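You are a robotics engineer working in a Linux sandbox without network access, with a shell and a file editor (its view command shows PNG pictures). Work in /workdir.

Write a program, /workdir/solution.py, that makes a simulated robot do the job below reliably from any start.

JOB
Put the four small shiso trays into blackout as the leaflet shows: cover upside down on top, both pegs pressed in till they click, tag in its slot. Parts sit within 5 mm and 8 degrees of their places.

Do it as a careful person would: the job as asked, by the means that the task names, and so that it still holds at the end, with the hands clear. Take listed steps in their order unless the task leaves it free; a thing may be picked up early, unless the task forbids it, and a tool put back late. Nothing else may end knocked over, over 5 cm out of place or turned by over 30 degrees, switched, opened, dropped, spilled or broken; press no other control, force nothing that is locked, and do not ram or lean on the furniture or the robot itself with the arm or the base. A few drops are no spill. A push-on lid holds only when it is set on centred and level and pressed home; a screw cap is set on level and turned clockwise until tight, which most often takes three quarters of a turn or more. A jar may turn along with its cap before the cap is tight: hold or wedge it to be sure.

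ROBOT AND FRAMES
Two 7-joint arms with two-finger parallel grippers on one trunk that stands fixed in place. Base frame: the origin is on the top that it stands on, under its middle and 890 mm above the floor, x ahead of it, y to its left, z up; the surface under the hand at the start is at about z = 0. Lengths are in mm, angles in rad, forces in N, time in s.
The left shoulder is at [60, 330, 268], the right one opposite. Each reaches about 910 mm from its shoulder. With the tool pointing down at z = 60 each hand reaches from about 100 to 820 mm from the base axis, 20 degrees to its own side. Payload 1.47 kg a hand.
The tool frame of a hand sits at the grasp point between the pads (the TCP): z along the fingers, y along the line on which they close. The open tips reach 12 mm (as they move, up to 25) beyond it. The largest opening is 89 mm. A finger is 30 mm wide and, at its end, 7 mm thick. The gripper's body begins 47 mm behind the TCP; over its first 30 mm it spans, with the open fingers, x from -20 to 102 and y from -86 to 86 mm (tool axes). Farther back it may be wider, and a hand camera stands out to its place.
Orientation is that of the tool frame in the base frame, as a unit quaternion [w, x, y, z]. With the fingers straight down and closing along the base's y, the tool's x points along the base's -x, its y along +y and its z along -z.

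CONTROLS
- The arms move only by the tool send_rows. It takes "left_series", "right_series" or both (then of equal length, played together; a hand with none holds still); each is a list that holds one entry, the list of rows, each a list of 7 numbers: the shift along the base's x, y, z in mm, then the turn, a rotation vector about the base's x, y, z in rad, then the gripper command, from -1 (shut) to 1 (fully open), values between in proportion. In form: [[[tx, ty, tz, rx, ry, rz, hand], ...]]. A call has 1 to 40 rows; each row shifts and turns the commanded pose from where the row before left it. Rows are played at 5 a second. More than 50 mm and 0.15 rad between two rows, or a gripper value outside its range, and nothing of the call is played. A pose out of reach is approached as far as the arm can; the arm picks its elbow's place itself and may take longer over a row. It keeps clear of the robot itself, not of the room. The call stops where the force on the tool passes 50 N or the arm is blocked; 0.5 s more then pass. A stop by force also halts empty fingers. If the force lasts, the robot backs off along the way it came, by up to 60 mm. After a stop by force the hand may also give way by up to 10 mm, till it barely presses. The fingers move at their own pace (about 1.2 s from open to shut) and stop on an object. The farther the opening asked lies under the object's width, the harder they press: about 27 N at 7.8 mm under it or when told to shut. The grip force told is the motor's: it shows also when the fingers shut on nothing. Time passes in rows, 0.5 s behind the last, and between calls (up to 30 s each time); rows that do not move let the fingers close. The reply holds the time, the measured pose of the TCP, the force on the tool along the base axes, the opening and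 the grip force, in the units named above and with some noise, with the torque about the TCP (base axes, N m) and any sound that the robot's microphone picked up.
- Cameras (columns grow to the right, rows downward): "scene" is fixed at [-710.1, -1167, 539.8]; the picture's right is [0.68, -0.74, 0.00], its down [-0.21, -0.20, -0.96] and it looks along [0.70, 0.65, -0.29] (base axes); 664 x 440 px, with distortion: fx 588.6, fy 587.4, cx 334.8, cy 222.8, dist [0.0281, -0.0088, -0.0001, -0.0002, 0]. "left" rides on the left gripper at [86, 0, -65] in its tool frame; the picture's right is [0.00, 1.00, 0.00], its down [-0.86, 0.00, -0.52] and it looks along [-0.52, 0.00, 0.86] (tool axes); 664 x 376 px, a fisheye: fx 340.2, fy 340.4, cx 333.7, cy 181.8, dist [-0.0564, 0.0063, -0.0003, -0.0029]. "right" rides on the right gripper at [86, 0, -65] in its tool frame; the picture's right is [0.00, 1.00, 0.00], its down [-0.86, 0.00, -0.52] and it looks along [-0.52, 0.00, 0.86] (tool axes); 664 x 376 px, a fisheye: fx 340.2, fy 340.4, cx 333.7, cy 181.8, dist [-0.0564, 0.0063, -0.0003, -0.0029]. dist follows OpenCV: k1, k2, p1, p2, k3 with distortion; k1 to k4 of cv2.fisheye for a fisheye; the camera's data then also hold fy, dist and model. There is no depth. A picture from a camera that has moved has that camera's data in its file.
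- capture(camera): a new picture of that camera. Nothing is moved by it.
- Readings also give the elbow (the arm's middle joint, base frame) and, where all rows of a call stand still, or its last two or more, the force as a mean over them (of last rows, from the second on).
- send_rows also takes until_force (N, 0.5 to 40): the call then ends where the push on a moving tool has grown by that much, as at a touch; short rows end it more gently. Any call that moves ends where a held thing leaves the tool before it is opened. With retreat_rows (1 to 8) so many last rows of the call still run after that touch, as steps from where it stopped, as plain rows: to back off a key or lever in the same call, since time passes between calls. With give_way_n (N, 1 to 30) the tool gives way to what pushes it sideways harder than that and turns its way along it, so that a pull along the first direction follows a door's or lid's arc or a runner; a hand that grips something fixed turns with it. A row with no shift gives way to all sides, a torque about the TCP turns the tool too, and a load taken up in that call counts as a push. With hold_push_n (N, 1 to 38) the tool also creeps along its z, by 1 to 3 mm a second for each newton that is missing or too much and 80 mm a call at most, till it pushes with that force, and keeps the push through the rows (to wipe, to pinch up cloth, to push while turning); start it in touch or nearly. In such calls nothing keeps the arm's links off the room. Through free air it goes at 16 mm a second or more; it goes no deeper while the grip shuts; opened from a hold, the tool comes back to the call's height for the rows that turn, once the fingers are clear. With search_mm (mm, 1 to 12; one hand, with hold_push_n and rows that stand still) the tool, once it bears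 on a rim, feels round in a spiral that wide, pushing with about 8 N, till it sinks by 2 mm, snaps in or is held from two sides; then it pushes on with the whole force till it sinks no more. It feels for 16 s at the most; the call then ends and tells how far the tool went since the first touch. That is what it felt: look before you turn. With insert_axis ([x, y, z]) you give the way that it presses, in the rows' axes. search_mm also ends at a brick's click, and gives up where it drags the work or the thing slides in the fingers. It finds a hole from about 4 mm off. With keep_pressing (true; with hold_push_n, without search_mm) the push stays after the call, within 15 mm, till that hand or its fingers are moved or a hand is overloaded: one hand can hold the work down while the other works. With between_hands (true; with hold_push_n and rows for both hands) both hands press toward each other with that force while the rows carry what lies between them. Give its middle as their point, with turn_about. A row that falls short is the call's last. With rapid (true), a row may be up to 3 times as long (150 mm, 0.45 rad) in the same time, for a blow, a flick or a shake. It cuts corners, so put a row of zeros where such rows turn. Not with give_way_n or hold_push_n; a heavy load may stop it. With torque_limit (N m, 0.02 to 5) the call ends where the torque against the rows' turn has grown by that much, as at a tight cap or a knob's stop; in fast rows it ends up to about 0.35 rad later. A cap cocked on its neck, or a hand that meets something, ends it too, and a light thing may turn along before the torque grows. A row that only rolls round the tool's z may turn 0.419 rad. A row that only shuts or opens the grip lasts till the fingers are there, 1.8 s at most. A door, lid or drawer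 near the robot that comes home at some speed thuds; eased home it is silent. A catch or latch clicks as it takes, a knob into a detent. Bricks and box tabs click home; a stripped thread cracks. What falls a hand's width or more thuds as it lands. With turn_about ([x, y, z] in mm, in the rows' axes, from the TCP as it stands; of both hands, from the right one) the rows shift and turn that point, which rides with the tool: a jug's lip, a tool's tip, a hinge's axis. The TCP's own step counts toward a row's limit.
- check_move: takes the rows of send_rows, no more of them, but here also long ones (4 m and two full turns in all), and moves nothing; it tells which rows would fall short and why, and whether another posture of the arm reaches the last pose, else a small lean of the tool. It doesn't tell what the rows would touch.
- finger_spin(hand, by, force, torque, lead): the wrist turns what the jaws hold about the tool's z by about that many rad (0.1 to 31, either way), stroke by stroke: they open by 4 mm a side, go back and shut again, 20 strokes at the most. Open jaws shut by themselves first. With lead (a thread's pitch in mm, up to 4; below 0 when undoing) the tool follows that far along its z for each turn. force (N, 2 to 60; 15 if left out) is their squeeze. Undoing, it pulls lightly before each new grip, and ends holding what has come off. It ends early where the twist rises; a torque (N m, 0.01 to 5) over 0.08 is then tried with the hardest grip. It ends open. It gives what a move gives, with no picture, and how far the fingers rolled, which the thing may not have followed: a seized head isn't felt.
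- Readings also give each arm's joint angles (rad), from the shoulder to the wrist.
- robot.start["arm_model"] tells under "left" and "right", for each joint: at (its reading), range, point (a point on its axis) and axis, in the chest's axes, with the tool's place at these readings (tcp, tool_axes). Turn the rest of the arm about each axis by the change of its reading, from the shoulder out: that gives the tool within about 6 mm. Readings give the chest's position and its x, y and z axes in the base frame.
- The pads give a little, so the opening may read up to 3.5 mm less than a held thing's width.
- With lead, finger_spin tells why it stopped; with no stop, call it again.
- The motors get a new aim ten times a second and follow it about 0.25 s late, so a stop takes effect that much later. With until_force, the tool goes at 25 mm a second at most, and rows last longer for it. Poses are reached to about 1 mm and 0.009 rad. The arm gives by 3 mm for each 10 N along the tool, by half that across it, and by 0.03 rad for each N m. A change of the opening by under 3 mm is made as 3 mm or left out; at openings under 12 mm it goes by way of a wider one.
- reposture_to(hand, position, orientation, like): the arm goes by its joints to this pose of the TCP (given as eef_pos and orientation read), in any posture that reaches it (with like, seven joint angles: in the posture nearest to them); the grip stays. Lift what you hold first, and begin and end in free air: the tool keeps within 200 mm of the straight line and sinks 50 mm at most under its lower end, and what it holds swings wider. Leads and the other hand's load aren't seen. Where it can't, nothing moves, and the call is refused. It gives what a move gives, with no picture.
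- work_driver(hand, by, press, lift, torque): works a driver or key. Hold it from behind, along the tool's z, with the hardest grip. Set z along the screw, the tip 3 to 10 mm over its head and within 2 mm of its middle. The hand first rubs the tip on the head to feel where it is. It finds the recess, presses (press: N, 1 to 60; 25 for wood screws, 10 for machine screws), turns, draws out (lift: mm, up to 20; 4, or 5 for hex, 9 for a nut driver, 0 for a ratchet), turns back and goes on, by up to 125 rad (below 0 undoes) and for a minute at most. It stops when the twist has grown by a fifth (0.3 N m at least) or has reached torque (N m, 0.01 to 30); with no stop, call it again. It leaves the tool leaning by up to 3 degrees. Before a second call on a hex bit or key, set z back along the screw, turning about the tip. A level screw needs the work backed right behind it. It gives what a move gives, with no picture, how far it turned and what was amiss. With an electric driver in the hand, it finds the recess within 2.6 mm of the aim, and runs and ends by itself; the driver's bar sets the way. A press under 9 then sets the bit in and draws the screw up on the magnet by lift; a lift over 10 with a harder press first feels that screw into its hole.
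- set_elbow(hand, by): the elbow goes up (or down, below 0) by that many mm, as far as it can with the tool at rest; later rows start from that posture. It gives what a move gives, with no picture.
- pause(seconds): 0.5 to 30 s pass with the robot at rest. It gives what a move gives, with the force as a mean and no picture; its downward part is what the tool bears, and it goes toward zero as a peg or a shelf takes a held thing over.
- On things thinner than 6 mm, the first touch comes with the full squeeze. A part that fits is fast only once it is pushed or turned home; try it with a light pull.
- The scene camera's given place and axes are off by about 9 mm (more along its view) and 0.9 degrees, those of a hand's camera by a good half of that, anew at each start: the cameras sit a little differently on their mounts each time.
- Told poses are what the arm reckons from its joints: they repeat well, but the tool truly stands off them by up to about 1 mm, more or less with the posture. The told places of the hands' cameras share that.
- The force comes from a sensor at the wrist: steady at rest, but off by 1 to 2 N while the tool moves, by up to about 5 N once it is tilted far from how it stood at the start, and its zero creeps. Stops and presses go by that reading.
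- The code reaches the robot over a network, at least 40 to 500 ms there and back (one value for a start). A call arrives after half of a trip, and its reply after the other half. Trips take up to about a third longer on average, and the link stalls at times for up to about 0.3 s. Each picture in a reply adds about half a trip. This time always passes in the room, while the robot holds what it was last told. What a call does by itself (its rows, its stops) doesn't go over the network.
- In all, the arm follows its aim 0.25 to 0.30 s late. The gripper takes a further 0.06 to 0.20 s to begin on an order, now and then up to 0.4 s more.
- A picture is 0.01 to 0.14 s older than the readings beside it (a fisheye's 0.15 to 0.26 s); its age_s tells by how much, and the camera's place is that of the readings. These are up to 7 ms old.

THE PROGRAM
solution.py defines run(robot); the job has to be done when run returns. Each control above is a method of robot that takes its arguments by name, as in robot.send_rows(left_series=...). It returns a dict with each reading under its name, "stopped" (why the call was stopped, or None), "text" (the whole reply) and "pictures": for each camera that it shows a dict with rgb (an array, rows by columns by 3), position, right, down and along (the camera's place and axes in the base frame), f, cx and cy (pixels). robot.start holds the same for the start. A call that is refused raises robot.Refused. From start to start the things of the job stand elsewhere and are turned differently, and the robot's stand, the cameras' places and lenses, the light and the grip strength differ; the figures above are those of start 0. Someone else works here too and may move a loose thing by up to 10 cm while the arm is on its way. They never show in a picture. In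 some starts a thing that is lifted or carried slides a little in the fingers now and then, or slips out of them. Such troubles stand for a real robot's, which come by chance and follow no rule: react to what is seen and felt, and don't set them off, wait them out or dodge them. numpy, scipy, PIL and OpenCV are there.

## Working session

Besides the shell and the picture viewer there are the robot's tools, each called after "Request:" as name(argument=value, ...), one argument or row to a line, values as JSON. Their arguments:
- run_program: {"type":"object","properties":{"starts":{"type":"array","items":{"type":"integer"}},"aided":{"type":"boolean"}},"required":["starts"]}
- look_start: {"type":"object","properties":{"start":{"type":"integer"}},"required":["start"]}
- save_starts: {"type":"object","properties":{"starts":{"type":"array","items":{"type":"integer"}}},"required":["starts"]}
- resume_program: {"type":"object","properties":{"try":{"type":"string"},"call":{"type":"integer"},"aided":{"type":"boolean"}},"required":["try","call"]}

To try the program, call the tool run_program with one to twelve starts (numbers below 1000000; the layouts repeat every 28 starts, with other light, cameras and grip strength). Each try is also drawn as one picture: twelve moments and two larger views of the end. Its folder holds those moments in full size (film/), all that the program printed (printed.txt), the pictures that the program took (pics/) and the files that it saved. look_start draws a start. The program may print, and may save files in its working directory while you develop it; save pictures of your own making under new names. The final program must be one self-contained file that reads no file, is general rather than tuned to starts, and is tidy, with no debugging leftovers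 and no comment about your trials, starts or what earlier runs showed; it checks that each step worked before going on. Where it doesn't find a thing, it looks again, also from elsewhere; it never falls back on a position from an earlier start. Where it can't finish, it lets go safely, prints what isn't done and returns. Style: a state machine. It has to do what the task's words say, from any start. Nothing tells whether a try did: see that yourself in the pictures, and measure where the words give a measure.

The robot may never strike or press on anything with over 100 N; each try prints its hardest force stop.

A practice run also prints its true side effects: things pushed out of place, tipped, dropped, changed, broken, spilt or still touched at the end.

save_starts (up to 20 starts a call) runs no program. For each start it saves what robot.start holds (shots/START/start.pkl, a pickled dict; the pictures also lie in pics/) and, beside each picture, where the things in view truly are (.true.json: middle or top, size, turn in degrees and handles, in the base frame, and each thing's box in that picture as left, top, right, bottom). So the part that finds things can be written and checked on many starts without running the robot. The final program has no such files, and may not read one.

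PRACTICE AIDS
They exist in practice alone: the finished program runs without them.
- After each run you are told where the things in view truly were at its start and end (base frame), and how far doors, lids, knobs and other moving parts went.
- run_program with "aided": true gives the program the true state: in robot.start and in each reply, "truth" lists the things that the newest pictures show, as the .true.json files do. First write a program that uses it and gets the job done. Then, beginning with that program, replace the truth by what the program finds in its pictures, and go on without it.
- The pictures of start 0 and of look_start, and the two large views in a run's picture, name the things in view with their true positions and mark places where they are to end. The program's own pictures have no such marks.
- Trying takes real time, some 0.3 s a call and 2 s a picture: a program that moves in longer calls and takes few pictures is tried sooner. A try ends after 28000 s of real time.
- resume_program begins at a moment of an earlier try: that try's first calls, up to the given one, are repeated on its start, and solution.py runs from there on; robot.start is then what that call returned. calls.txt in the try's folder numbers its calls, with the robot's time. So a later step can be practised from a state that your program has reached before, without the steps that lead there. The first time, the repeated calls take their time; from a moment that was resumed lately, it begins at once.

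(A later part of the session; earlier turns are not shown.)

```bash
cd /workdir && cat src/e_eyes.py
```

```text
# ---------------------------------------------------------------- seeing

Edges = collections.namedtuple("Edges", "points steps offsets strengths")

LOOKALIKES = {"peg": (*SEATS, *PEGS, "leaflet"), "bottle": ("tray", "leaflet"), "leaflet": ("board",),
              "board": ("tray", "cover", *SEATS)}


class View:
    """A picture of a hand's camera; `mounts` holds for each hand how its camera sits off the place told."""

    def __init__(self, picture, arm, mounts):
        self.picture, self.side, self.mounts, self.f = picture, arm.side, mounts, picture["f"]
        self.rgb = picture["rgb"].astype(np.float32) / 255
        self.paleness = self.rgb.mean(2)
        self.told = arm.pose[0] + arm.pose[1] @ CAMERA_PLACE, np.column_stack([picture[axis] for axis in ("right", "down", "along")])
        self.clear = self.mask_robot(arm)

    @property
    def pose(self):
        return compose(self.told, self.mounts[self.side])

    def project(self, points):
        (eye, axes), lens = self.pose, self.picture
        x, y, z = np.moveaxis((points - eye) @ axes, -1, 0)
        aside = np.hypot(x, y) + 1e-9
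        angle = np.minimum(np.arctan2(aside, z), 1.3)
        bent = angle * np.polyval([*lens["dist"][3::-1], 1], angle * angle) / aside
        return np.stack([lens["f"] * x * bent + lens["cx"], lens["fy"] * y * bent + lens["cy"]], -1).astype(np.float32)

    def behind(self, point, z):
        """The point at height z that shows where the given one does."""
        eye = self.pose[0]
        return eye + (point - eye) * (z - eye[2]) / (point - eye)[2]

    def sample(self, image, points):
        """Values of an image at points (rows, columns, 3) of the room."""
        return cv2.remap(image, self.project(points), None, cv2.INTER_LINEAR)

    def blot(self, mask, spheres):
        eye, axes = self.pose
        local = (spheres[:, :3] - eye) @ axes
        for centre, radius, pixel in zip(local, spheres[:, 3], self.project(spheres[:, :3])):
            distance = np.linalg.norm(centre)
            if distance > 1.5 * radius and centre[2] > 0.3 * distance:
                cv2.circle(mask, pixel.round().astype(int).tolist(), int(self.f * np.arcsin(radius / distance)), 0, -1)

    def mask_robot(self, arm):
        """1 where the picture shows neither the robot nor the dark rim of the lens."""
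        mask = np.zeros(self.rgb.shape[:2], np.float32)
        cv2.circle(mask, (int(self.picture["cx"]), int(self.picture["cy"])), int(self.f * 0.99), 1, -1)
        mask[[0, -1]] = mask[:, [0, -1]] = 0
        self.blot(mask, np.column_stack(arm.other.body(shape=hand_spheres(arm.other.opening))))
        self.blot(mask, np.column_stack(arm.body())[:10])
        gap, tip, (position, axes) = arm.opening / 2, tip_length(arm.opening), arm.pose
        for s in (1, -1):
            for finger in (block((-15.5, 15.5), (s * (gap - 0.5), s * (gap + 8)), (tip + 0.5, tip - 12)),
                           block((-15.5, 15.5), (s * (gap - 0.5), s * (gap + 14)), (tip - 10, tip - 42)),
                           block((-14, 14), (s * (gap + 2), s * (gap + 22)), (tip - 38, tip - 62))):
                cv2.fillConvexPoly(mask, cv2.convexHull(self.project(finger @ axes.T + position).round().astype(np.int32)), 0)
        return mask

    def unexplained(self, scene, name):
        """The clear part of the picture, less what shows things that could be taken for the named one."""
        mask = self.clear.copy()
        for other in LOOKALIKES.get(kind(name), ("leaflet",)):
            if other in scene:
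                points = np.vstack([solid.outline((self.pose[0] - scene[other][0]) @ scene[other][1], 0.03)[0] for solid in SHAPES[other]])
                points = points @ scene[other][1].T + scene[other][0]
                points = points[(points - self.pose[0]) @ self.pose[1][:, 2] > 0]
                if len(points):
                    cv2.fillConvexPoly(mask, cv2.convexHull(self.project(points).round().astype(np.int32)), 0)
        return mask

    def sharpness(self, points):
        """The weight of this view for points: 1 at 400 mm, more from nearer by."""
        return 400 ** 2 / ((points - self.pose[0]) ** 2).sum(-1)

    def depths(self, scene, names, points):
        """How far the rays toward points go till they meet one of the named things."""
        eye = self.pose[0]
        rays, depths = unit(points - eye), np.full(len(points), np.inf)
        for name in names:
            position, axes = scene[name]
            for solid in SHAPES.get(name, ()):
                depths = np.minimum(depths, solid.depths((eye - position) @ axes, rays @ axes))
        return depths

    def shows(self, scene, name, point):
        """Whether a point of a thing is in view, hidden neither by the robot nor by other things."""
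        depth = self.depths(scene, scene.keys() - {name}, point[None])[0]
        return self.sample(self.clear, point[None, None]).item() > 0.99 and depth > np.linalg.norm(point - self.pose[0]) - 3

    def outline(self, scene, name):
        """The outline of a thing as far as it should show: points, their steps of one pixel outward, and the piece of each."""
        eye, (position, axes) = self.pose[0], scene[name]
        found = [(*solid.outline((eye - position) @ axes, 2.5 / self.f), k) for k, solid in enumerate(SHAPES[name]) if solid.colour]
        points, normals = (np.vstack([part[j] for part in found]) @ axes.T for j in (0, 1))
        points, pieces = points + position, np.concatenate([np.full(len(part[0]), part[2]) for part in found])
        distances = np.linalg.norm(points - eye, axis=1)
        steps = normals * distances[:, None] / self.f
        shows = self.sample(self.clear, points[:, None] + steps[:, None] * vec(-3, 3)[:, None]).min(1) > 0.99
        others = [other for other in scene if other != name]
        for offset in (-1.5, 2):
            shows[shows] = self.depths(scene, others, (points + steps * offset)[shows]) > distances[shows] - 1.5
        limits = np.where(np.array([solid.stands_out for solid in SHAPES[name]])[pieces], distances - 1.5, np.inf)
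        for k, solid in enumerate(SHAPES[name]):
            shows &= (pieces == k) | (solid.depths((eye - position) @ axes, unit(points + steps * 2 - eye) @ axes) >= limits)
        return points[shows], steps[shows], pieces[shows]

    def edges(self, scene, name, reach):
        """For each point of the outline, the best fitting edge within `reach` pixels: how far out it lies and how clear it is."""
        points, steps, pieces = self.outline(scene, name)
        offsets, strengths = np.zeros((2, len(points)))
        along = np.arange(-reach - 4, reach + 4.1, 0.5)
        for k in np.unique(pieces):
            rows = np.flatnonzero(pieces == k)
            profile = self.sample(self.rgb, points[rows, None] + steps[rows, None] * along[:, None])
            inside = cv2.blur(likeness(SHAPES[name][k].colour, profile), (5, 1))
            fall = np.minimum(inside[:, 5:-11] - inside[:, 11:-5], 1)
            contrast = np.linalg.norm(profile[:, 7:-9] - profile[:, 9:-7], axis=2)
            fitness = fall * contrast / (contrast + 0.1) * (1 - 0.4 * (along[8:-8] / reach) ** 2)
            best = fitness.argmax(1)
            window = profile[np.arange(len(rows))[:, None], best[:, None] + np.arange(3, 14)]
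            swing = window[:, 1:3].mean(1) - window[:, 8:10].mean(1)
            slope = np.maximum(np.einsum("nkc,nc->nk", window[:, :-2] - window[:, 2:], swing), 0) ** 2
            offsets[rows] = along[best + 8] + slope @ np.arange(-2, 2.1, 0.5) / (slope.sum(1) + 1e-12)
            strengths[rows] = ramp(fall[np.arange(len(rows)), best], 0.12, 0.45)
        return Edges(points, steps, offsets, strengths)


def nudged(pose, twist):
    return pose[0] + twist[:3], turn(twist[3:]) @ pose[1]


def twist_to(pose, goal):
    return np.r_[goal[0] - pose[0], rotvec(goal[1] @ pose[1].T)]


def stiffness(shifts, turns, axes=np.eye(3)):
    """How firmly a pose is known, from its spread along (mm) and about (degrees) the axes."""
    return np.kron(np.diag([1, 0]), axes / np.square(shifts) @ axes.T) + np.kron(np.diag([0, 1]), axes / np.square(vec(*turns) * DEG) @ axes.T)


MOUNT_STIFFNESS, STEADY = stiffness((4, 4, 8), (0.5, 0.5, 0.5)), stiffness((1.5, 1.5, 3), (10, 10, 10))
# In pixels: the noise of an edge's place, and how much larger or smaller the light makes a whole outline look.
EDGE_NOISE, SWELL = 1.2, 0.35


def adjust(scene, views, beliefs, reaches, calibrate=False):
    """Moves things till their outlines fit the edges in the views. `beliefs` gives a pose and its stiffness for each of them.

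    With `calibrate`, the cameras' mounts are fitted too."""
    mounts = views[0].mounts if calibrate else {}
    poses, beliefs = collections.ChainMap(scene, mounts), beliefs | dict.fromkeys(mounts, (level([0, 0, 0], 0), MOUNT_STIFFNESS))
    columns = {name: slice(7 * k, 7 * k + 6) for k, name in enumerate(beliefs)}
    firmness = block_diag(*(block_diag(firm, SWELL ** -2) for _, firm in beliefs.values()))
    for reach in reaches:
        rates, offsets, strengths = [], [], []
        for view, name in itertools.product(views, [name for name in beliefs if name in scene]):
            edges, (eye, _), told = view.edges(scene, name, reach), view.pose, view.told[1]
            normals = edges.steps / (edges.steps ** 2).sum(1, keepdims=True)
            rate = np.zeros((len(normals), len(firmness)))
            rate[:, columns[name]] = np.hstack([normals, np.cross(edges.points - scene[name][0], normals)])
            rate[:, columns[name].stop] = 1
            if calibrate:
                rate[:, columns[view.side]] = -np.hstack([normals @ told, np.cross(edges.points - eye, normals) @ told])
            rates.append(rate), offsets.append(edges.offsets), strengths.append(edges.strengths)
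        rates, offsets, strengths = np.vstack(rates), np.concatenate(offsets), np.concatenate(strengths)
        pull = firmness @ np.concatenate([np.r_[twist_to(poses[name], pose), 0] for name, (pose, _) in beliefs.items()])
        twists = np.zeros(len(pull))
        for scale in np.geomspace(reach, 0.5 + reach / 12, 5):
            weighted = rates.T * strengths / (1 + ((offsets - rates @ twists) / scale) ** 2) ** 2 / EDGE_NOISE ** 2
            twists = np.linalg.solve(weighted @ rates + firmness, weighted @ offsets + pull)
        for name in beliefs:
            (mounts if name in mounts else scene)[name] = nudged(poses[name], twists[columns[name]])


def support(scene, views, name):
    """How many points of a thing's outline lie on an edge, and how many should."""
    edges = [view.edges(scene, name, 2) for view in views]
    return sum(e.strengths @ np.exp(-(e.offsets / 1.4) ** 2) for e in edges), sum(len(e.offsets) for e in edges)


def plan_outline(name, pose, spacing):
    """Points on a thing's outline as seen from above, and the bearings of the outward normals there."""
    eye, colour, found = (Z * 5000 - pose[0]) @ pose[1], SHAPES[name][0].colour, []
    for solid in SHAPES[name]:
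        if solid.colour == colour:
            points, normals = solid.outline(eye, spacing / 5000)
            rays = unit(points + normals * spacing / 3 - eye)
            free = np.all([np.isinf(other.depths(eye, rays)) for other in SHAPES[name] if other.colour == colour], 0)
            found.append(np.column_stack([points @ pose[1].T + pose[0], bearing(pose[1] @ normals.T)])[free])
    return np.vstack(found)


def slopes(views, images, grid):
    """How a colour falls off on a level grid, toward each of 16 bearings; images hold its likeness and a mask."""
    total, weights = 0, 0.05
    for view, image in zip(views, images):
        flat, mask = cv2.split(view.sample(image, grid))
        weight = (cv2.erode(mask, None) > 0.9) * view.sharpness(grid).astype(np.float32)
        slope = np.array([cv2.Sobel(flat, -1, 0, 1), cv2.Sobel(flat, -1, 1, 0)]) / -4
        total, weights = total + slope * weight * 1.5 / (np.hypot(*slope) + 0.5), weights + weight
    return np.tensordot(np.float32([heading(k * np.pi / 8)[:2] for k in range(16)]), total / weights, 1)


def peaks(scene, views, name, stance, centre, half, count):
    """Poses, turned from a stance about the vertical, at which the views show a thing's colour within its outline."""
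    step, period = SEARCH[kind(name)]
    points = plan_outline(name, stance, 2 * step)
    size = np.linalg.norm(points[:, :2], axis=1).max()
    pad = int(size / step) + 2
    xs, ys = (np.arange(-(h // step) - pad, h // step + pad + 1) * step + c for c, h in zip(centre, half))
    images = [cv2.blur(np.dstack([likeness(SHAPES[name][0].colour, view.rgb), view.unexplained(scene, name)]), (3, 3)) for view in views]
    heights = np.round(points[:, 2] / (4 * step))
    maps = {z: slopes(views, images, np.stack(np.meshgrid(xs, ys, [points[heights == z, 2].mean()], indexing="ij"), -1)[:, :, 0])
            for z in np.unique(heights)}
    yaws = np.linspace(0, period, int(period * size / step / 1.5) + 1, endpoint=False)
    votes = np.zeros((len(yaws), len(xs) - 2 * pad, len(ys) - 2 * pad), np.float32)
    for vote, yaw in zip(votes, yaws):
        cells = np.round(points[:, :3] @ turn(Z * yaw).T / step).astype(int) + pad
        for (i, j, _), z, k in zip(cells, heights, np.round((points[:, 3] + yaw) / np.pi * 8).astype(int) % 16):
            vote += maps[z][k, i:i + vote.shape[0], j:j + vote.shape[1]]
    best, found = votes.max(0) / len(points), []
    while len(found) < count and best.max() > 0.08:
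        i, j = np.unravel_index(best.argmax(), best.shape)
        found.append(compose(level([xs[i + pad], ys[j + pad], 0], yaws[votes[:, i, j].argmax()]), stance))
        best[max(i - 5, 0):i + 6, max(j - 5, 0):j + 6] = 0
    return found


def find_print(view, pose, half, step):
    """Seeks the tag's print `half` mm around a pose, in the plane of the face that is turned to the camera.

    Gives how well the lines and their letters match, over how many pixels, and the pose. Some grain keeps blank areas from matching."""
    position, axes = pose if (view.pose[0] - pose[0]) @ pose[1][:, 0] > 0 else spun(pose, np.pi)
    middle, pad = position + axes @ PLATE_MIDDLE, int(half / step)
    strides = view.project(middle + axes.T[1:]) - view.project(middle)
    blur = np.clip(0.7 / np.linalg.norm(strides, axis=1), 0.55, 4) / step
    model = cv2.GaussianBlur(lettering(step), None, blur[0], sigmaY=blur[1])
    downs, rights = ((np.arange(-pad, n + pad) - (n - 1) / 2) * step for n in model.shape)
    flat = view.sample(view.paleness, middle - downs[:, None, None] * axes[:, 2] + rights[:, None] * axes[:, 1]) + GRAIN[:len(downs), :len(rights)]
    letters = [image - cv2.blur(image, (int(9 / step), 1)) for image in (flat, model)]
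    scores = (cv2.matchTemplate(flat, model, cv2.TM_CCOEFF_NORMED) + cv2.matchTemplate(*letters, cv2.TM_CCOEFF_NORMED)) / 2
    _, score, _, (right, down) = cv2.minMaxLoc(scores)
    area = abs(np.linalg.det(strides)) * model.size * step ** 2
    return score * area / (area + 40), area, shifted(pose, axes @ vec(0, right - pad, pad - down) * step)


def ink_spots(view, mask, centre, half, count):
    """Points a little over the top behind which a view shows fine dark marks on white."""
    paper = cv2.morphologyEx(view.rgb, cv2.MORPH_CLOSE, np.ones((7, 7)))
    ink = np.minimum(1 - view.rgb[..., 1] / (paper[..., 1] + 0.01), 0.3) * likeness("white", paper) * cv2.erode(mask, None, iterations=4)
    grid = np.stack(np.meshgrid(*(np.arange(c - h, c + h, 4) for c, h in zip(centre, half)), [40.0], indexing="ij"), -1)[:, :, 0]
    density, found = view.sample(cv2.GaussianBlur(ink, None, 6), grid), []
    while len(found) < count and density.max() > 0.02:
        found.append(grid[np.unravel_index(density.argmax(), density.shape)])
        density[np.linalg.norm(grid - found[-1], axis=2) < 30] = 0
    return found


# For each kind: the grid step of a search, and the turn after which the outline is about the same.
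SEARCH = {"board": (6, np.pi), "leaflet": (10, 2 * np.pi), "bottle": (5, 2 * np.pi), "tray": (6, np.pi / 2), "cover": (6, np.pi / 2),
          "pot": (4, np.pi / 2), "peg": (2.5, 2 * np.pi)}
# The ways in which a kind may lie or stand, the usual one first.
STANCES = {"board": [level([0, 0, 8], 0)], "leaflet": [level([0, 0, 0], 0)], "bottle": [level([0, 0, 0], 0)], "tray": [level([0, 0, 48], 0)],
           "cover": [level([0, 0, 48], 0), (Z * 8, TURNED_OVER[1]), (Z * 48, TURNED_OVER[1])], "pot": [level([0, 0, 8], 0), level([0, 0, 45], 0)],
           "peg": [(Z * 17, LYING), level([0, 0, 29], 0), (Z * 26, TURNED_OVER[1]), level([0, 0, 58], 0), (Z * 97, LYING), (Z * 106, TURNED_OVER[1])],
           "tag": [LYING, np.eye(3), turn(X * 90 * DEG), turn(X * -90 * DEG)]}
TABLE = vec(330, 0), vec(330, 850)
WIDE, NARROW = (12, 7, 4, 2.5, 2), (4, 2.5, 2)
# The least merit of a sighting that is believed, for each kind, and of one that needs no second thought.
FAIR, GOOD = {"board": 0.35, "leaflet": 0.4, "bottle": 0.2, "tray": 0.45, "cover": 0.45, "pot": 0.45, "peg": 0.5, "tag": 0.55}, 0.7
Sighting = collections.namedtuple("Sighting", "pose hits count")


def merit(sighting):
    return sighting.hits / (sighting.count + 8)


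def worth(sighting):
    return sighting.hits * merit(sighting)


class Eyes:
    """Finds the things in the pictures of the hands' cameras and keeps the scene up to date."""

    def __init__(self, link, scene):
        self.link, self.scene = link, scene
        self.mounts = dict.fromkeys(SIDES, level([0, 0, 0], 0))

    def picture(self, arm):
        self.link.rest()
        return View(self.link.robot.capture(camera=arm.side)["pictures"][arm.side], arm, self.mounts)

    def fit(self, name, views, pose, firmness, reaches):
        trial = Scene(self.scene, **{name: pose})
        adjust(trial, views, {name: (pose, firmness)}, reaches)
        return Sighting(trial[name], *support(trial, views, name))

    def flat(self, name, pose):
        """The stiffness of a thing that lies flat."""
        if kind(name) in SMALL:
            return stiffness((1, 1, 4), (1, 1, 1)) if stands(pose) and pose[0][2] > 45 else stiffness((8, 8, 0.05), (0.15, 0.15, 24))
        return stiffness((8, 8, 0.02), (0.02, 0.02, 4))

    def sight(self, name, views, pose, reaches=WIDE):
        """Fits a thing near a pose: as lying flat or, if that fits much better, as tilted."""
        if name == "tag":
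            return self.sight_tag(views, pose)
        rest = self.scene.resting(name, pose)
        flat = self.fit(name, views, rest, self.flat(name, rest), reaches)
        if merit(flat) > 0.8 or kind(name) not in ("pot", "cover", "peg"):
            return flat
        lean = 15 if kind(name) == "peg" else 5
        tilted = self.fit(name, views, pose if apart(pose, rest) > 3 else flat.pose, stiffness((8, 8, 5), (lean,) * 3), reaches)
        return tilted if merit(tilted) > 1.1 * merit(flat) + 0.02 else flat

    def sight_tag(self, views, pose):
        """Fits the tag's print near a pose, in the views that show its face."""
        views = [view for view in views if view.shows(self.scene, "tag", plate(pose)) and find_print(view, pose, 0, 1)[1] > 150]
        if not views:
            return Sighting(pose, 0, 0)
        view = max(views, key=lambda view: find_print(view, pose, 12, 1)[0])
        rest = self.on_ray(view, find_print(view, pose, 12, 1)[2])

        def moved(twist):
            axes = turn(twist[3:] / 25) @ rest[1]
            return tag_at(plate(rest) + twist[:3], axes)

        def cost(twist):
            matches = [find_print(view, moved(twist), 0, 0.5)[0] for view in views]
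            return 0.01 * np.log1p(twist[2:5] @ twist[2:5]) - np.sum(np.maximum(matches, 0) ** 2)

        best = moved(minimize(cost, np.zeros(6), method="Nelder-Mead", options={"initial_simplex": np.eye(7, 6) * 1.5, "xatol": 0.1}).x)
        return Sighting(best, 100 * max(find_print(view, best, 0, 0.5)[0] for view in views), 92)

    def on_ray(self, view, pose):
        """The resting pose in which the tag shows at the same place in a view."""
        for _ in range(2):
            rest = self.scene.resting("tag", pose)
            pose = tag_at(view.behind(plate(pose), plate(rest)[2]), rest[1])
        return pose

    def search_tag(self, views, centre, half):
        """Sightings of the tag in its holder, in its slot and in each stance wherever there is ink."""
        matches = []
        for view in views:
            spots = ink_spots(view, view.unexplained(self.scene, "tag"), centre, half, 5)
            for spot, z, stance, yaw in itertools.product(spots, (25, 110), STANCES["tag"], np.arange(0, 360, 12) * DEG):
                axes = turn(Z * yaw) @ stance
                if axes[:, 0] @ unit(view.pose[0] - spot) > 0.2:
                    matches.append(find_print(view, self.on_ray(view, tag_at(view.behind(spot, z), axes)), 10, 1))
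        poses = [pose for _, _, pose in sorted(matches, key=lambda match: -match[0])[:4]]
        return [self.sight_tag(views, pose) for pose in (self.scene.holder(), self.scene.slot(), *poses)]

    def search(self, name, views, centre=TABLE[0], half=TABLE[1]):
        """The best sighting of a thing within a region, given by its middle and half sides."""
        others = Scene({other: pose for other, pose in self.scene.items() if other != name})
        found = [Sighting(None, 0, 0)]
        if not views:
            return found[0]
        if name == "tag":
            return max(found + self.search_tag(views, centre, half), key=merit)
        if name in self.scene:
            found.append(self.sight(name, views, self.scene[name]))
        for stance in STANCES[kind(name)]:
            for pose in peaks(others, views, name, stance, centre, half, 4 if kind(name) in ("peg", "board", "bottle") else 2):
                rest = others.resting(name, pose)
                first = self.fit(name, views, rest, self.flat(name, rest), WIDE[:3])
                turns = np.arange(0, 2 * np.pi - 0.1, SEARCH[kind(name)][1]) if kind(name) != "pot" and merit(first) > 0.25 else [0]
                found += [self.sight(name, views, (first.pose[0], turn(Z * angle) @ first.pose[1]), WIDE[1:]) for angle in turns]
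            twins = [pose[0] for other, pose in others.items() if kind(other) == kind(name) == "peg"]
            found = [seen for seen in found if not seen.pose or all(np.linalg.norm(seen.pose[0] - twin) > 14 for twin in twins)]
            if merit(max(found, key=worth)) > GOOD + 0.05:
                break
        return max(found, key=worth)

    def accept(self, name, sighting):
        """Enters a sighting in the scene if it is believable, and tells whether it is."""
        if merit(sighting) < FAIR[kind(name)]:
            return False
        self.scene[name] = sighting.pose
        return True

    def follow(self, name, view):
        """Measures a thing anew if it is in view; tells whether it has kept track.

        It takes clear signs to give up the place at which the thing was last seen."""
        pose, seen = self.scene[name], self.glance(name, view)
        if seen.count < 15:
            return True
        rivals = (lambda: self.sight(name, [view], pose), lambda: self.search(name, [view], pose[0][:2], (130, 130)))
        for rival in rivals if name in PARTS else ():
            if merit(seen) < GOOD:
                other = rival()
                seen = other if worth(other) > 1.3 * worth(seen) + 5 and merit(other) > FAIR[kind(name)] else seen
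        quarters = np.round(wrap(yaw_of(pose) - yaw_of(seen.pose)) / (90 * DEG))
        if quarters and name in ("tray", "cover"):
            seen = self.sight(name, [view], (seen.pose[0], turn(Z * quarters * 90 * DEG) @ seen.pose[1]), NARROW)
        return self.accept(name, seen) or merit(seen) > FAIR[kind(name)] / 2

    def glance(self, name, view):
        """The best sighting of a thing very near its last place; from above, the tag shows its edge against a block that it stands in."""
        pose = self.scene[name]
        if name != "tag":
            return self.fit(name, [view], pose, self.flat(name, pose) + STEADY, NARROW)
        if place := self.scene.socket(pose):
            edge = self.fit(name, [view], place, stiffness((1, 0.3, 0.3), (0.3, 1, 1), place[1]), NARROW)
            return Sighting(place, min(edge.hits, 15) * 5, 92 if edge.count > 12 else 0)
        return self.sight_tag([view], pose)

    def follow_held(self, name, view, axes):
        """Measures how a part lies between fingers with these axes."""
        if name != "tag":
            seen = self.fit(name, [view], self.scene[name], stiffness((2, 0.7, 2), (1.5, 6, 1.5), axes), WIDE)
            if merit(seen) > FAIR[kind(name)] / 2:
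                self.scene[name] = seen.pose

    def review(self, arm, names, held):
        """Takes a picture, measures the held part and the named things and checks the other parts; returns those that it misses."""
        view = self.picture(arm)
        if held:
            self.follow_held(held, view, arm.pose[1])
        missed = {name for name in names if not self.follow(name, view)}
        others = {name: self.glance(name, view) for name in self.scene if name in PARTS and name not in (*names, held, "tag")}
        return missed | {name for name, seen in others.items() if seen.count > 60 and merit(seen) < 0.15}

    def discover(self, names, views):
        """Seeks things all over the top; returns those that it does not find."""
        for name in names:
            if not self.accept(name, self.search(name, views)):
                self.scene.pop(name, None)
        return [name for name in names if name not in self.scene]

    def calibrate(self, views):
        """Fits the cameras' mounts together with the large things that are known."""
        beliefs = {}
        for name in ("board", "tray", "cover", *SEATS):
            if name in self.scene:
                pose, rest = self.scene[name], self.scene.resting(name, self.scene[name])
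                beliefs[name] = (rest, self.flat(name, rest)) if apart(pose, rest) < 2.5 else (pose, stiffness((8, 8, 3), (3, 3, 8)))
        adjust(self.scene, views, beliefs, WIDE, calibrate=True)

    def survey(self, views):
        """Finds the large things, first roughly, which tells how the cameras sit; returns those that it does not find."""
        for name in ("tray", *SEATS, "board"):
            if pose := self.search(name, views).pose:
                self.scene[name] = pose
        self.calibrate(views)
        return self.discover(("tray", "cover", "board", *SEATS, "leaflet", "bottle"), views)
```

```bash
cd /workdir; cat tools/trace.py; cat tools/sect.sh tools/lg.sh tools/mk.sh; ls runs | tail -20
```

```text
import builtins
_log=open('log.txt','w')
def print(*a,**k):
    builtins.print(*a,file=_log,flush=True)
    if a and isinstance(a[0],str) and not a[0].startswith((' ','==')): builtins.print(' '.join(map(str,a))[:110])
def traced(job):
    link=job.link; oc=link.call; cpu=[time.process_time()]
    def call(name,**k):
        h=k.get('hand') or ('left' if 'left_series' in k else 'right'); arm=link.arms[h]; q0=arm.posture; t0=link.readings['t']+time.process_time()-cpu[0]
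        try: return oc(name,**k)
        except Unreachable as e:
            print('      REFUSED',name,h,q0,k.get('like') and np.array(k['like']),e); name='pause'; raise
        finally:
            r=link.readings; cpu[0]=time.process_time()
            extra=[l.replace("the force on the tool changed by as much as was asked; the commanded pose now lies on the row's line, as far along as the tool got",'TOUCH') for l in r['text'].split('\n') if not l.startswith(('left_','right_','t:','chest','left joints','right joints','stops so far'))]
            if name=='reposture_to': print('      GLIDE',h,round(r['t']-t0,2),round(np.abs(arm.posture-q0).max(),2),round(np.abs(arm.posture-k['like']).max(),2),q0.round(2).tolist(),arm.posture.round(2).tolist())
            if name!='pause' and (extra or 'until_force' in k or name=='send_rows' and np.abs(arm.force).max()>5):
                print('     ',name,h,k.get('until_force',''),r['t'],r[h+'_eef_pos'],'F',r[h+'_wrist_force'],'w',r[h+'_gripper_width'],extra)
    link.call=call
    for nm in ('survey','calibrate','seat_pot','check_pots','lay_cover','shift_cover','place_peg','shift_part','place_tag','peg_to_rack','peg_to_tray','press_peg','insert_tag','check_all','recover','seek','gauge_hang','find_again','shift_tag'):
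        def wrap_(f,nm=nm):
            def g(*a,**k):
                print('==',nm,job.part,link.readings['t'],*([a[0][0]] if nm in('seek',) else []))
                r=f(*a,**k)
                if nm=='gauge_hang': print('    hang',r)
                return r
            g.__name__=nm; return g
        if hasattr(job,nm): setattr(job,nm,wrap_(getattr(job,nm)))
    oe=job.enter
    def enter(plans):
        p=oe(plans); print('   plan',p.arm.side,round(p.cost,1),'tilt',round(np.arccos(min(1,-p.path[min(1,len(p.path)-1)][1][2,2]))/DEG),'args',[np.round(np.array(a,float),2).tolist() for a in getattr(p.choice,'arguments',())][:8]); return p
    job.enter=enter
    return job
def run(robot):
    traced(Job(robot)).run()
#!/bin/bash
# sect.sh run from-pattern nlines [width]
grep -v GLIDE /workdir/runs/$1/log.txt | sed "s/\['stopped in row/[/; s/send_rows//; s/; the commanded pose.*//; s/  */ /g" | cut -c1-${4:-140} | awk "/$2/{f=1} f" | head -${3:-40}
#!/bin/bash
# lg.sh run pattern before after
grep -v GLIDE /workdir/runs/$1/log.txt | sed "s/\['stopped in row/[/; s/send_rows//" | cut -c1-${5:-150} | grep -m1 -B${3:-8} -A${4:-8} -E "$2"
#!/bin/bash
# dev build: src + dev helpers + given files
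cd /workdir; cat src/[a-y]_*.py tools/dev.py ${@:-exp.py} > solution.py; python3 -c "import ast;ast.parse(open('solution.py').read())"
040_start36
040_start37
040_start38
040_start39
041_start40
041_start41
041_start42
041_start43
042_start44
042_start45
042_start46
042_start47
042_start48
042_start49
042_start50
042_start51
042_start52
042_start53
042_start54
042_start55
```

```bash
cd /workdir
tools/sect.sh 042_start55 '== peg_to_tray' 70 170
```

```text
== peg_to_tray peg 1 465.6
 plan right 1.7 tilt 58 args [1.0, 0.0]
 see 35 peg 1 [275.1, -330.5, 17.0] yaw -4 tilt 90 ERR [0.1, -0.5, 0.0] ttilt 90 moved 0.4
 right 5 488.2 [298.5, -330.2, 35.5] F [-3.3, -1.9, 3.4] w 26.3 []
 plan right 0.5 tilt 32 args [1.0, 0.0]
 see 36 tray [340.4, -130.1, 48.0] yaw 180 tilt 0 ERR [0.4, -0.1, 0.0] ttilt 0 moved 0.6
 see 36 cover [333.3, -129.6, 48.0] yaw 177 tilt 180 ERR [1.3, -0.6, 0.0] ttilt 180 moved 0.4
 see 36 peg 1 [340.7, 4.9, 127.9] yaw 90 tilt 1 ERR [0.7, 0.9, -0.1] ttilt 0 moved 1.6
== seek peg 1 502.4 [340.3 21.13 95.4 ]
 right 3 507.6 [340.4, 21.7, 97.0] F [-1.7, 0.9, 2.1] w 17.6 []
 right 5 511.9 [340.2, 21.3, 91.3] F [-0.7, 1.0, 3.0] w 17.6 []
== seek peg 1 513.2 [340.27 20.79 89.38]
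 right 5 515.9 [340.3, 20.6, 89.8] F [-2.8, 2.1, 3.4] w 17.6 [ 4 (right hand): TOUCH']
 right 518.4 [341.0, 20.7, 90.9] F [-5.7, 1.1, 4.0] w 17.6 []
 right 519.6 [342.8, 21.0, 91.0] F [-6.9, 0.7, 4.6] w 17.6 []
 right 5 520.9 [343.2, 21.0, 90.8] F [-4.3, 1.8, 3.6] w 17.6 [ 3 (right hand): TOUCH']
 right 5 526.2 [341.5, 22.4, 87.1] F [-0.4, 1.1, 0.4] w 17.6 [ 5 (right hand): TOUCH']
 right 5 531.8 [339.8, 23.2, 85.7] F [0.3, -0.3, 4.4] w 17.6 []
 see 37 tray [340.9, -129.8, 48.0] yaw 180 tilt 0 ERR [-0.1, 0.2, 0.0] ttilt 0 moved 0.6
 see 37 cover [333.6, -130.2, 48.0] yaw 177 tilt 180 ERR [1.6, -1.2, 0.0] ttilt 180 moved 0.7
 see 37 peg 1 [340.7, 9.8, 65.5] yaw 93 tilt 2 ERR [0.7, 4.8, 3.5] ttilt 3 moved 4.8
== press_peg peg 1 536.2
 plan right 0.2 tilt 0 args [0.52, 0.0, -1.0]
 right 3 548.0 [341.9, 4.5, 103.4] F [-0.3, -0.3, 1.6] w 0.0 [ 11 (right hand): TOUCH']
 right 550.5 [342.7, 5.4, 102.9] F [0.1, -1.4, 6.7] w 0.0 []
 right 551.8 [342.4, 4.1, 101.6] F [0.6, -0.9, 7.6] w 0.0 []
 right 553.0 [342.5, 4.4, 101.2] F [0.4, -1.6, 9.8] w 0.0 []
 right 554.3 [342.4, 4.5, 100.5] F [0.3, -2.2, 11.1] w 0.0 []
 right 555.5 [341.7, 4.0, 96.5] F [1.8, -1.4, 8.1] w 0.0 ['heard: snap']
 see 38 tray [340.3, -129.5, 48.0] yaw 180 tilt 0 ERR [-0.7, -0.4, 0.0] ttilt 0 moved 0.7
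 see 38 cover [332.5, -129.7, 48.0] yaw 176 tilt 180 ERR [0.5, -0.7, 0.0] ttilt 180 moved 1.2
 see 38 peg 1 [341.5, 4.2, 54.0] yaw 90 tilt 0 ERR [0.5, -0.8, -0.0] ttilt 0 moved 0.0
== place_peg peg 2 561.0
== shift_part peg 2 561.0
 plan right 1.2 tilt 0 args [3.0, 0.0]
 see 39 peg 2 [220.0, 107.7, 17.0] yaw -104 tilt 90 ERR [1.0, 0.7, 0.0] ttilt 90 moved 0.5
 right 5 574.6 [225.6, 105.2, 35.2] F [-0.2, 0.2, 0.5] w 43.9 []
 REFUSED reposture_to right [ 1.15 -0.17 -0.27 2.4 0.87 0.08 -1.09] [ 1.33 -0.34 -0.6 2.5 1.36 -0.27 -0.9 ] it found no way there; nothing moved
 REFUSED reposture_to right [ 1.28 -0.34 -0.56 2.53 1.24 -0.26 -0.78] [ 1.47 -0.52 -0.9 2.59 1.84 -0.6 -0.7 ] it found no way there; nothing moved
 plan right 1.5 tilt 0 args [3.0, 0.0]
 right 3 594.4 [275.0, -323.7, 35.1] F [-1.0, -0.2, 1.8] w 36.0 [ 8 (right hand): TOUCH']
 see 40 peg 2 [275.1, -330.2, 17.0] yaw -1 tilt 90 ERR [-0.9, -0.2, 0.0] ttilt 90 moved 0.1
== place_peg peg 2 598.8
== peg_to_tray peg 2 598.8
 plan right 1.6 tilt 45 args [3.0, 0.0]
 see 41 peg 2 [275.5, -330.3, 17.0] yaw -2 tilt 90 ERR [-0.5, -0.3, 0.0] ttilt 90 moved 0.3
 right 5 618.1 [296.0, -330.1, 38.7] F [-2.6, -1.7, 2.5] w 25.6 []
 plan right 0.6 tilt 45 args [3.0, 0.0]
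 see 42 tray [340.5, -129.3, 48.0] yaw 180 tilt 0 ERR [-0.5, -0.3, 0.0] ttilt 0 moved 0.3
 see 42 cover [331.3, -127.8, 48.0] yaw 177 tilt 180 ERR [-0.7, 1.2, 0.0] ttilt 180 moved 2.2
 see 42 peg 2 [339.5, -264.9, 126.5] yaw -90 tilt 1 ERR [0.5, -1.9, 0.5] ttilt 1 moved 1.1
== seek peg 2 628.8 [ 324.26 -281.54 92.84]
 right 3 633.8 [324.2, -282.1, 95.0] F [0.9, -1.2, -0.4] w 17.6 []
 right 5 638.2 [324.7, -282.1, 88.0] F [0.5, -2.4, 0.5] w 17.6 []
== seek peg 2 640.1 [ 340.55 -283.18 86.85]
 right 5 642.9 [340.4, -283.1, 86.0] F [0.6, -0.9, 1.2] w 17.6 [ 5 (right hand): TOUCH']
 right 5 648.1 [342.8, -282.6, 87.0] F [-1.8, -0.2, 0.1] w 17.6 [ 4 (right hand): TOUCH']
 right 5 652.1 [342.5, -281.0, 85.5] F [1.0, -1.2, 0.8] w 17.6 [ 5 (right hand): TOUCH']
 right 5 656.4 [340.6, -281.4, 84.3] F [1.4, -1.6, -1.8] w 17.6 [ 6 (right hand): TOUCH']
 see 43 tray [340.5, -129.6, 48.0] yaw -180 tilt 0 ERR [-0.5, -0.6, 0.0] ttilt 0 moved 0.3
 see 43 cover [341.0, -128.2, 48.0] yaw 180 tilt 180 ERR [0.0, 0.8, 0.0] ttilt 180 moved 9.7
 see 43 peg 2 [340.7, -256.5, 66.7] yaw -90 tilt 6 ERR [-0.3, -2.5, 0.7] ttilt 32 moved 5.9
== press_peg peg 2 660.8
 plan right 0.3 tilt 0 args [0.52, 0.0, -1.0]
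 right 3 673.9 [341.1, -263.6, 109.0] F [-0.4, -0.1, 1.1] w 0.0 [ 7 (right hand): TOUCH']
 see 44 tray [341.0, -129.6, 48.0] yaw 180 tilt 0 ERR [-0.0, -0.6, 0.0] ttilt 0 moved 0.5
 see 44 cover [340.7, -128.5, 48.0] yaw 180 tilt 180 ERR [-0.3, 0.5, 0.0] ttilt 180 moved 0.5
 see 44 peg 2 [341.7, -256.8, 70.1] yaw -91 tilt 29 ERR [0.7, -2.8, 4.1] ttilt 32 moved 3.5
== place_peg peg 2 677.9
place_peg: no way to take peg 2
```

```bash
cd /workdir && tools/sect.sh 042_start51 '== peg_to_tray' 75 170; cat tools/trace_eyes.py
```

```text
== peg_to_tray peg 2 456.1
 plan left 1.6 tilt 45 args [3.0, 0.0]
 see 34 peg 2 [131.0, 63.9, 9.0] yaw 114 tilt 90 ERR [-0.0, 0.9, 0.0] ttilt 90 moved 0.5
 left 5 473.2 [134.1, 44.2, 29.3] F [0.2, -0.8, 0.6] w 25.7 []
 plan left 0.7 tilt 45 args [3.0, 0.0]
 see 35 tray [335.2, -75.6, 48.0] yaw -180 tilt 0 ERR [0.2, 0.3, -0.0] ttilt 0 moved 0.4
 see 35 cover [335.0, -76.4, 48.0] yaw -180 tilt 180 ERR [1.0, 0.6, -0.0] ttilt 180 moved 1.4
 see 35 peg 2 [335.1, 59.5, 126.3] yaw 90 tilt 0 ERR [0.1, 1.5, -0.7] ttilt 0 moved 1.4
== seek peg 2 488.2 [334.2 77.37 93.07]
 left 3 493.6 [333.7, 76.9, 94.6] F [0.9, -0.5, 0.4] w 17.5 []
 left 5 498.1 [334.5, 77.8, 88.2] F [0.6, -0.4, 0.2] w 17.5 []
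== seek peg 2 499.3 [334.75 78.11 87.06]
 left 5 501.2 [335.1, 77.9, 83.7] F [-0.4, 0.7, 4.7] w 17.5 []
 see 36 tray [335.1, -75.4, 48.0] yaw -180 tilt 0 ERR [0.1, 1.5, -0.0] ttilt 0 moved 0.2
 see 36 cover [334.8, -76.5, 48.0] yaw -180 tilt 180 ERR [0.8, 0.5, -0.0] ttilt 180 moved 0.3
 see 36 peg 2 [333.4, 51.3, 65.6] yaw 90 tilt 14 ERR [0.4, 2.3, 0.6] ttilt 30 moved 7.5
== press_peg peg 2 505.8
 plan left 0.2 tilt 0 args [-1.57, 0.0, -1.0]
 left 3 521.8 [334.8, 57.5, 100.6] F [0.5, 0.0, 1.7] w 0.0 [ 12 (left hand): TOUCH']
 left 524.4 [335.2, 57.2, 100.3] F [0.5, 0.7, 6.2] w 0.0 []
 left 525.6 [335.6, 57.2, 100.2] F [0.4, 0.8, 9.6] w 0.0 []
 left 526.9 [335.6, 56.9, 100.1] F [0.8, 1.5, 12.8] w 0.0 []
 left 528.2 [335.3, 57.0, 100.0] F [1.3, 1.0, 14.3] w 0.0 []
 left 529.4 [335.7, 57.3, 99.9] F [0.8, 1.1, 17.7] w 0.0 []
 left 530.7 [335.8, 57.0, 99.8] F [1.9, 2.1, 21.0] w 0.0 []
 left 532.1 [335.7, 57.1, 99.7] F [1.1, 2.8, 25.0] w 0.0 []
 left 533.4 [335.7, 57.6, 99.4] F [1.6, 2.2, 26.2] w 0.0 []
 left 534.6 [335.5, 57.8, 99.3] F [1.8, 3.1, 29.6] w 0.0 []
 left 535.9 [335.9, 57.6, 99.2] F [1.3, 4.0, 33.5] w 0.0 []
 see 37 tray [335.3, -75.9, 48.0] yaw -180 tilt 0 ERR [1.3, 1.1, -0.0] ttilt 0 moved 0.5
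 see 37 cover [335.0, -77.3, 48.0] yaw -180 tilt 180 ERR [1.0, 0.7, -0.0] ttilt 180 moved 0.8
 see 37 peg 2 [251.5, 57.2, 17.0] yaw -38 tilt 90 ERR [0.5, 1.2, 0.0] ttilt 90 moved 95.5
== place_peg peg 1 541.4
== shift_part peg 1 541.4
 plan left 2.0 tilt 0 args [9.0, 0.0]
 see 38 peg 1 [181.5, 111.1, 17.0] yaw 43 tilt 90 ERR [-0.5, -0.9, 0.0] ttilt 90 moved 0.7
 left 5 560.5 [189.2, 102.6, 35.2] F [0.3, -0.4, 0.6] w 43.9 []
 plan left 1.4 tilt 0 args [9.0, 0.0]
 left 3 575.0 [268.7, -288.0, 33.9] F [0.4, -0.6, 0.8] w 36.0 [ 9 (left hand): TOUCH']
 see 39 peg 1 [268.1, -278.1, 17.0] yaw -1 tilt 90 ERR [0.1, -0.1, -0.0] ttilt 90 moved 1.4
== place_peg peg 1 579.4
== peg_to_tray peg 1 579.4
 plan right 1.6 tilt 58 args [1.0, 0.0]
 see 40 peg 1 [267.4, -277.9, 17.0] yaw -4 tilt 90 ERR [-0.6, 0.1, -0.0] ttilt 90 moved 0.7
 right 5 599.9 [291.0, -277.0, 37.5] F [-0.9, -0.1, 0.9] w 25.9 [ 7 (right hand): TOUCH']
 plan right 0.6 tilt 32 args [1.0, 0.0]
 see 41 tray [335.0, -77.7, 48.0] yaw 180 tilt 0 ERR [1.0, -0.6, -0.0] ttilt 0 moved 1.8
 see 41 cover [334.5, -78.0, 48.2] yaw -180 tilt 180 ERR [0.5, -0.2, 0.1] ttilt 180 moved 0.9
 see 41 peg 1 [334.7, 57.3, 126.4] yaw 90 tilt 5 ERR [0.7, 0.3, -0.6] ttilt 2 moved 1.1
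== seek peg 1 613.2 [334.34 77.86 95.49]
 right 3 618.0 [333.9, 78.4, 97.2] F [-0.6, -0.2, -0.3] w 17.5 []
 right 5 622.4 [334.2, 77.9, 90.1] F [-0.5, 0.1, -0.2] w 17.5 []
== seek peg 1 623.6 [335.13 78.27 88.38]
 right 5 626.8 [335.4, 79.1, 83.5] F [-0.2, 1.1, 0.8] w 17.5 []
 see 42 tray [334.7, -77.9, 48.0] yaw 180 tilt 0 ERR [0.7, -0.9, -0.0] ttilt 0 moved 0.4
 see 42 cover [334.5, -78.1, 48.2] yaw 180 tilt 180 ERR [0.5, -0.3, 0.2] ttilt 180 moved 0.1
 see 42 peg 1 [335.1, 61.7, 64.5] yaw 89 tilt 1 ERR [0.1, 4.7, 2.5] ttilt 2 moved 5.7
== press_peg peg 1 631.0
 plan right 0.2 tilt 0 args [-0.52, 0.0, -1.0]
 right 3 644.0 [335.5, 55.7, 103.7] F [-0.7, -0.4, 0.5] w 0.0 [ 10 (right hand): TOUCH']
 right 647.8 [335.4, 55.9, 101.9] F [-1.3, -1.3, 7.1] w 0.0 []
 right 649.1 [335.5, 55.8, 101.4] F [-1.7, -1.3, 8.2] w 0.0 []
 right 650.3 [335.5, 55.5, 100.9] F [-1.5, -2.0, 10.7] w 0.0 []
 right 651.6 [335.3, 55.1, 96.5] F [-1.7, -1.5, 6.5] w 0.0 ['heard: snap']
 see 43 tray [334.6, -77.1, 48.0] yaw 180 tilt 0 ERR [-0.4, -0.1, -0.0] ttilt 0 moved 0.8
 see 43 cover [334.7, -77.5, 48.2] yaw 180 tilt 180 ERR [0.7, -0.6, 0.2] ttilt 180 moved 0.6
 see 43 peg 1 [336.1, 58.4, 57.8] yaw 90 tilt 2 ERR [1.1, 1.4, 3.8] ttilt 0 moved 4.6
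== place_peg peg 2 657.1
place_peg: no way to take peg 2
== recover peg 2 657.1
 plan right 0.2 tilt 25 args [0.79, 0.0]
 see 44 peg 2 [250.6, 56.3, 17.0] yaw -178 tilt 90 ERR [-0.4, 0.3, 0.0] ttilt 90 moved 1.2
== place_peg peg 2 676.2
place_peg: no way to take peg 2
== recover peg 2 676.2

TRUE_NAME={'tray':'watering','cover':'cover','tag':'crop tag','board':'board','pot':'shiso','peg':'rim peg','leaflet':'leaflet','bottle':'bottle'}
_caps=[0]; _ctx={}
_op=Eyes.picture
def _picture(s,arm):
    s.link.rest(); r=s.link.robot.capture(camera=arm.side); _caps[0]+=1
    pickle.dump(dict(pictures=r['pictures'],truth=r.get('truth'),state={k:v for k,v in s.link.readings.items() if k not in('truth','pictures')},names=_ctx.get('names',()),held=_ctx.get('held'),prior=dict(s.scene),asked=arm.asked,mounts=dict(s.mounts)),open(f'cap_{_caps[0]:03d}.pkl','wb'))
    _ctx['truth']=r.get('truth')
    return View(r['pictures'][arm.side],arm,s.mounts)
Eyes.picture=_picture
def _desc(s,n):
    p=s.scene[n]; out=f'{n} {p[0].round(1).tolist()} yaw {yaw_of(p)/DEG:.0f} tilt {np.arccos(np.clip(p[1][2,2],-1,1))/DEG:.0f}'
    k=kind(n); c=[t for t in _ctx.get('truth') or [] if TRUE_NAME.get(k,'?') in t['name'] and 'trigger' not in t['name']]
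    if c and k not in('leaflet','bottle','board'):
        mid=p[0]+p[1]@{'tray':vec(9,0,-20)}.get(k,Z*{'pot':31.5,'tag':25,'cover':-20}.get(k,0))
        t=min(c,key=lambda t:np.linalg.norm(t['centre']-mid)); out+=f' ERR {(mid-t["centre"]).round(1).tolist()} ttilt {t["tilt"]}'
    return out
_or=Eyes.review
def _review(s,arm,names,held):
    _ctx.update(names=names,held=held); _ctx['in']=1; before=dict(s.scene); t=time.process_time()
    missed=_or(s,arm,names,held); _ctx.update(names=(),held=None); _ctx['in']=0
    for n in s.scene:
        d=np.linalg.norm(s.scene[n][0]-before[n][0])
        if n in names or n==held or d>4 or n in missed: print(f'   see {_caps[0]}','MISSED'*(n in missed),_desc(s,n),f'moved {d:.1f}')
    if time.process_time()-t>3: print('   slow',round(time.process_time()-t,1))
    return missed
Eyes.review=_review
_oa=Eyes.accept
def _accept(s,name,seen):
    ok=_oa(s,name,seen)
    if not _ctx.get('in'): print(f'   found {_caps[0]}',ok,round(merit(seen),2),seen.count,_desc(s,name) if ok else name)
    return ok
Eyes.accept=_accept
```

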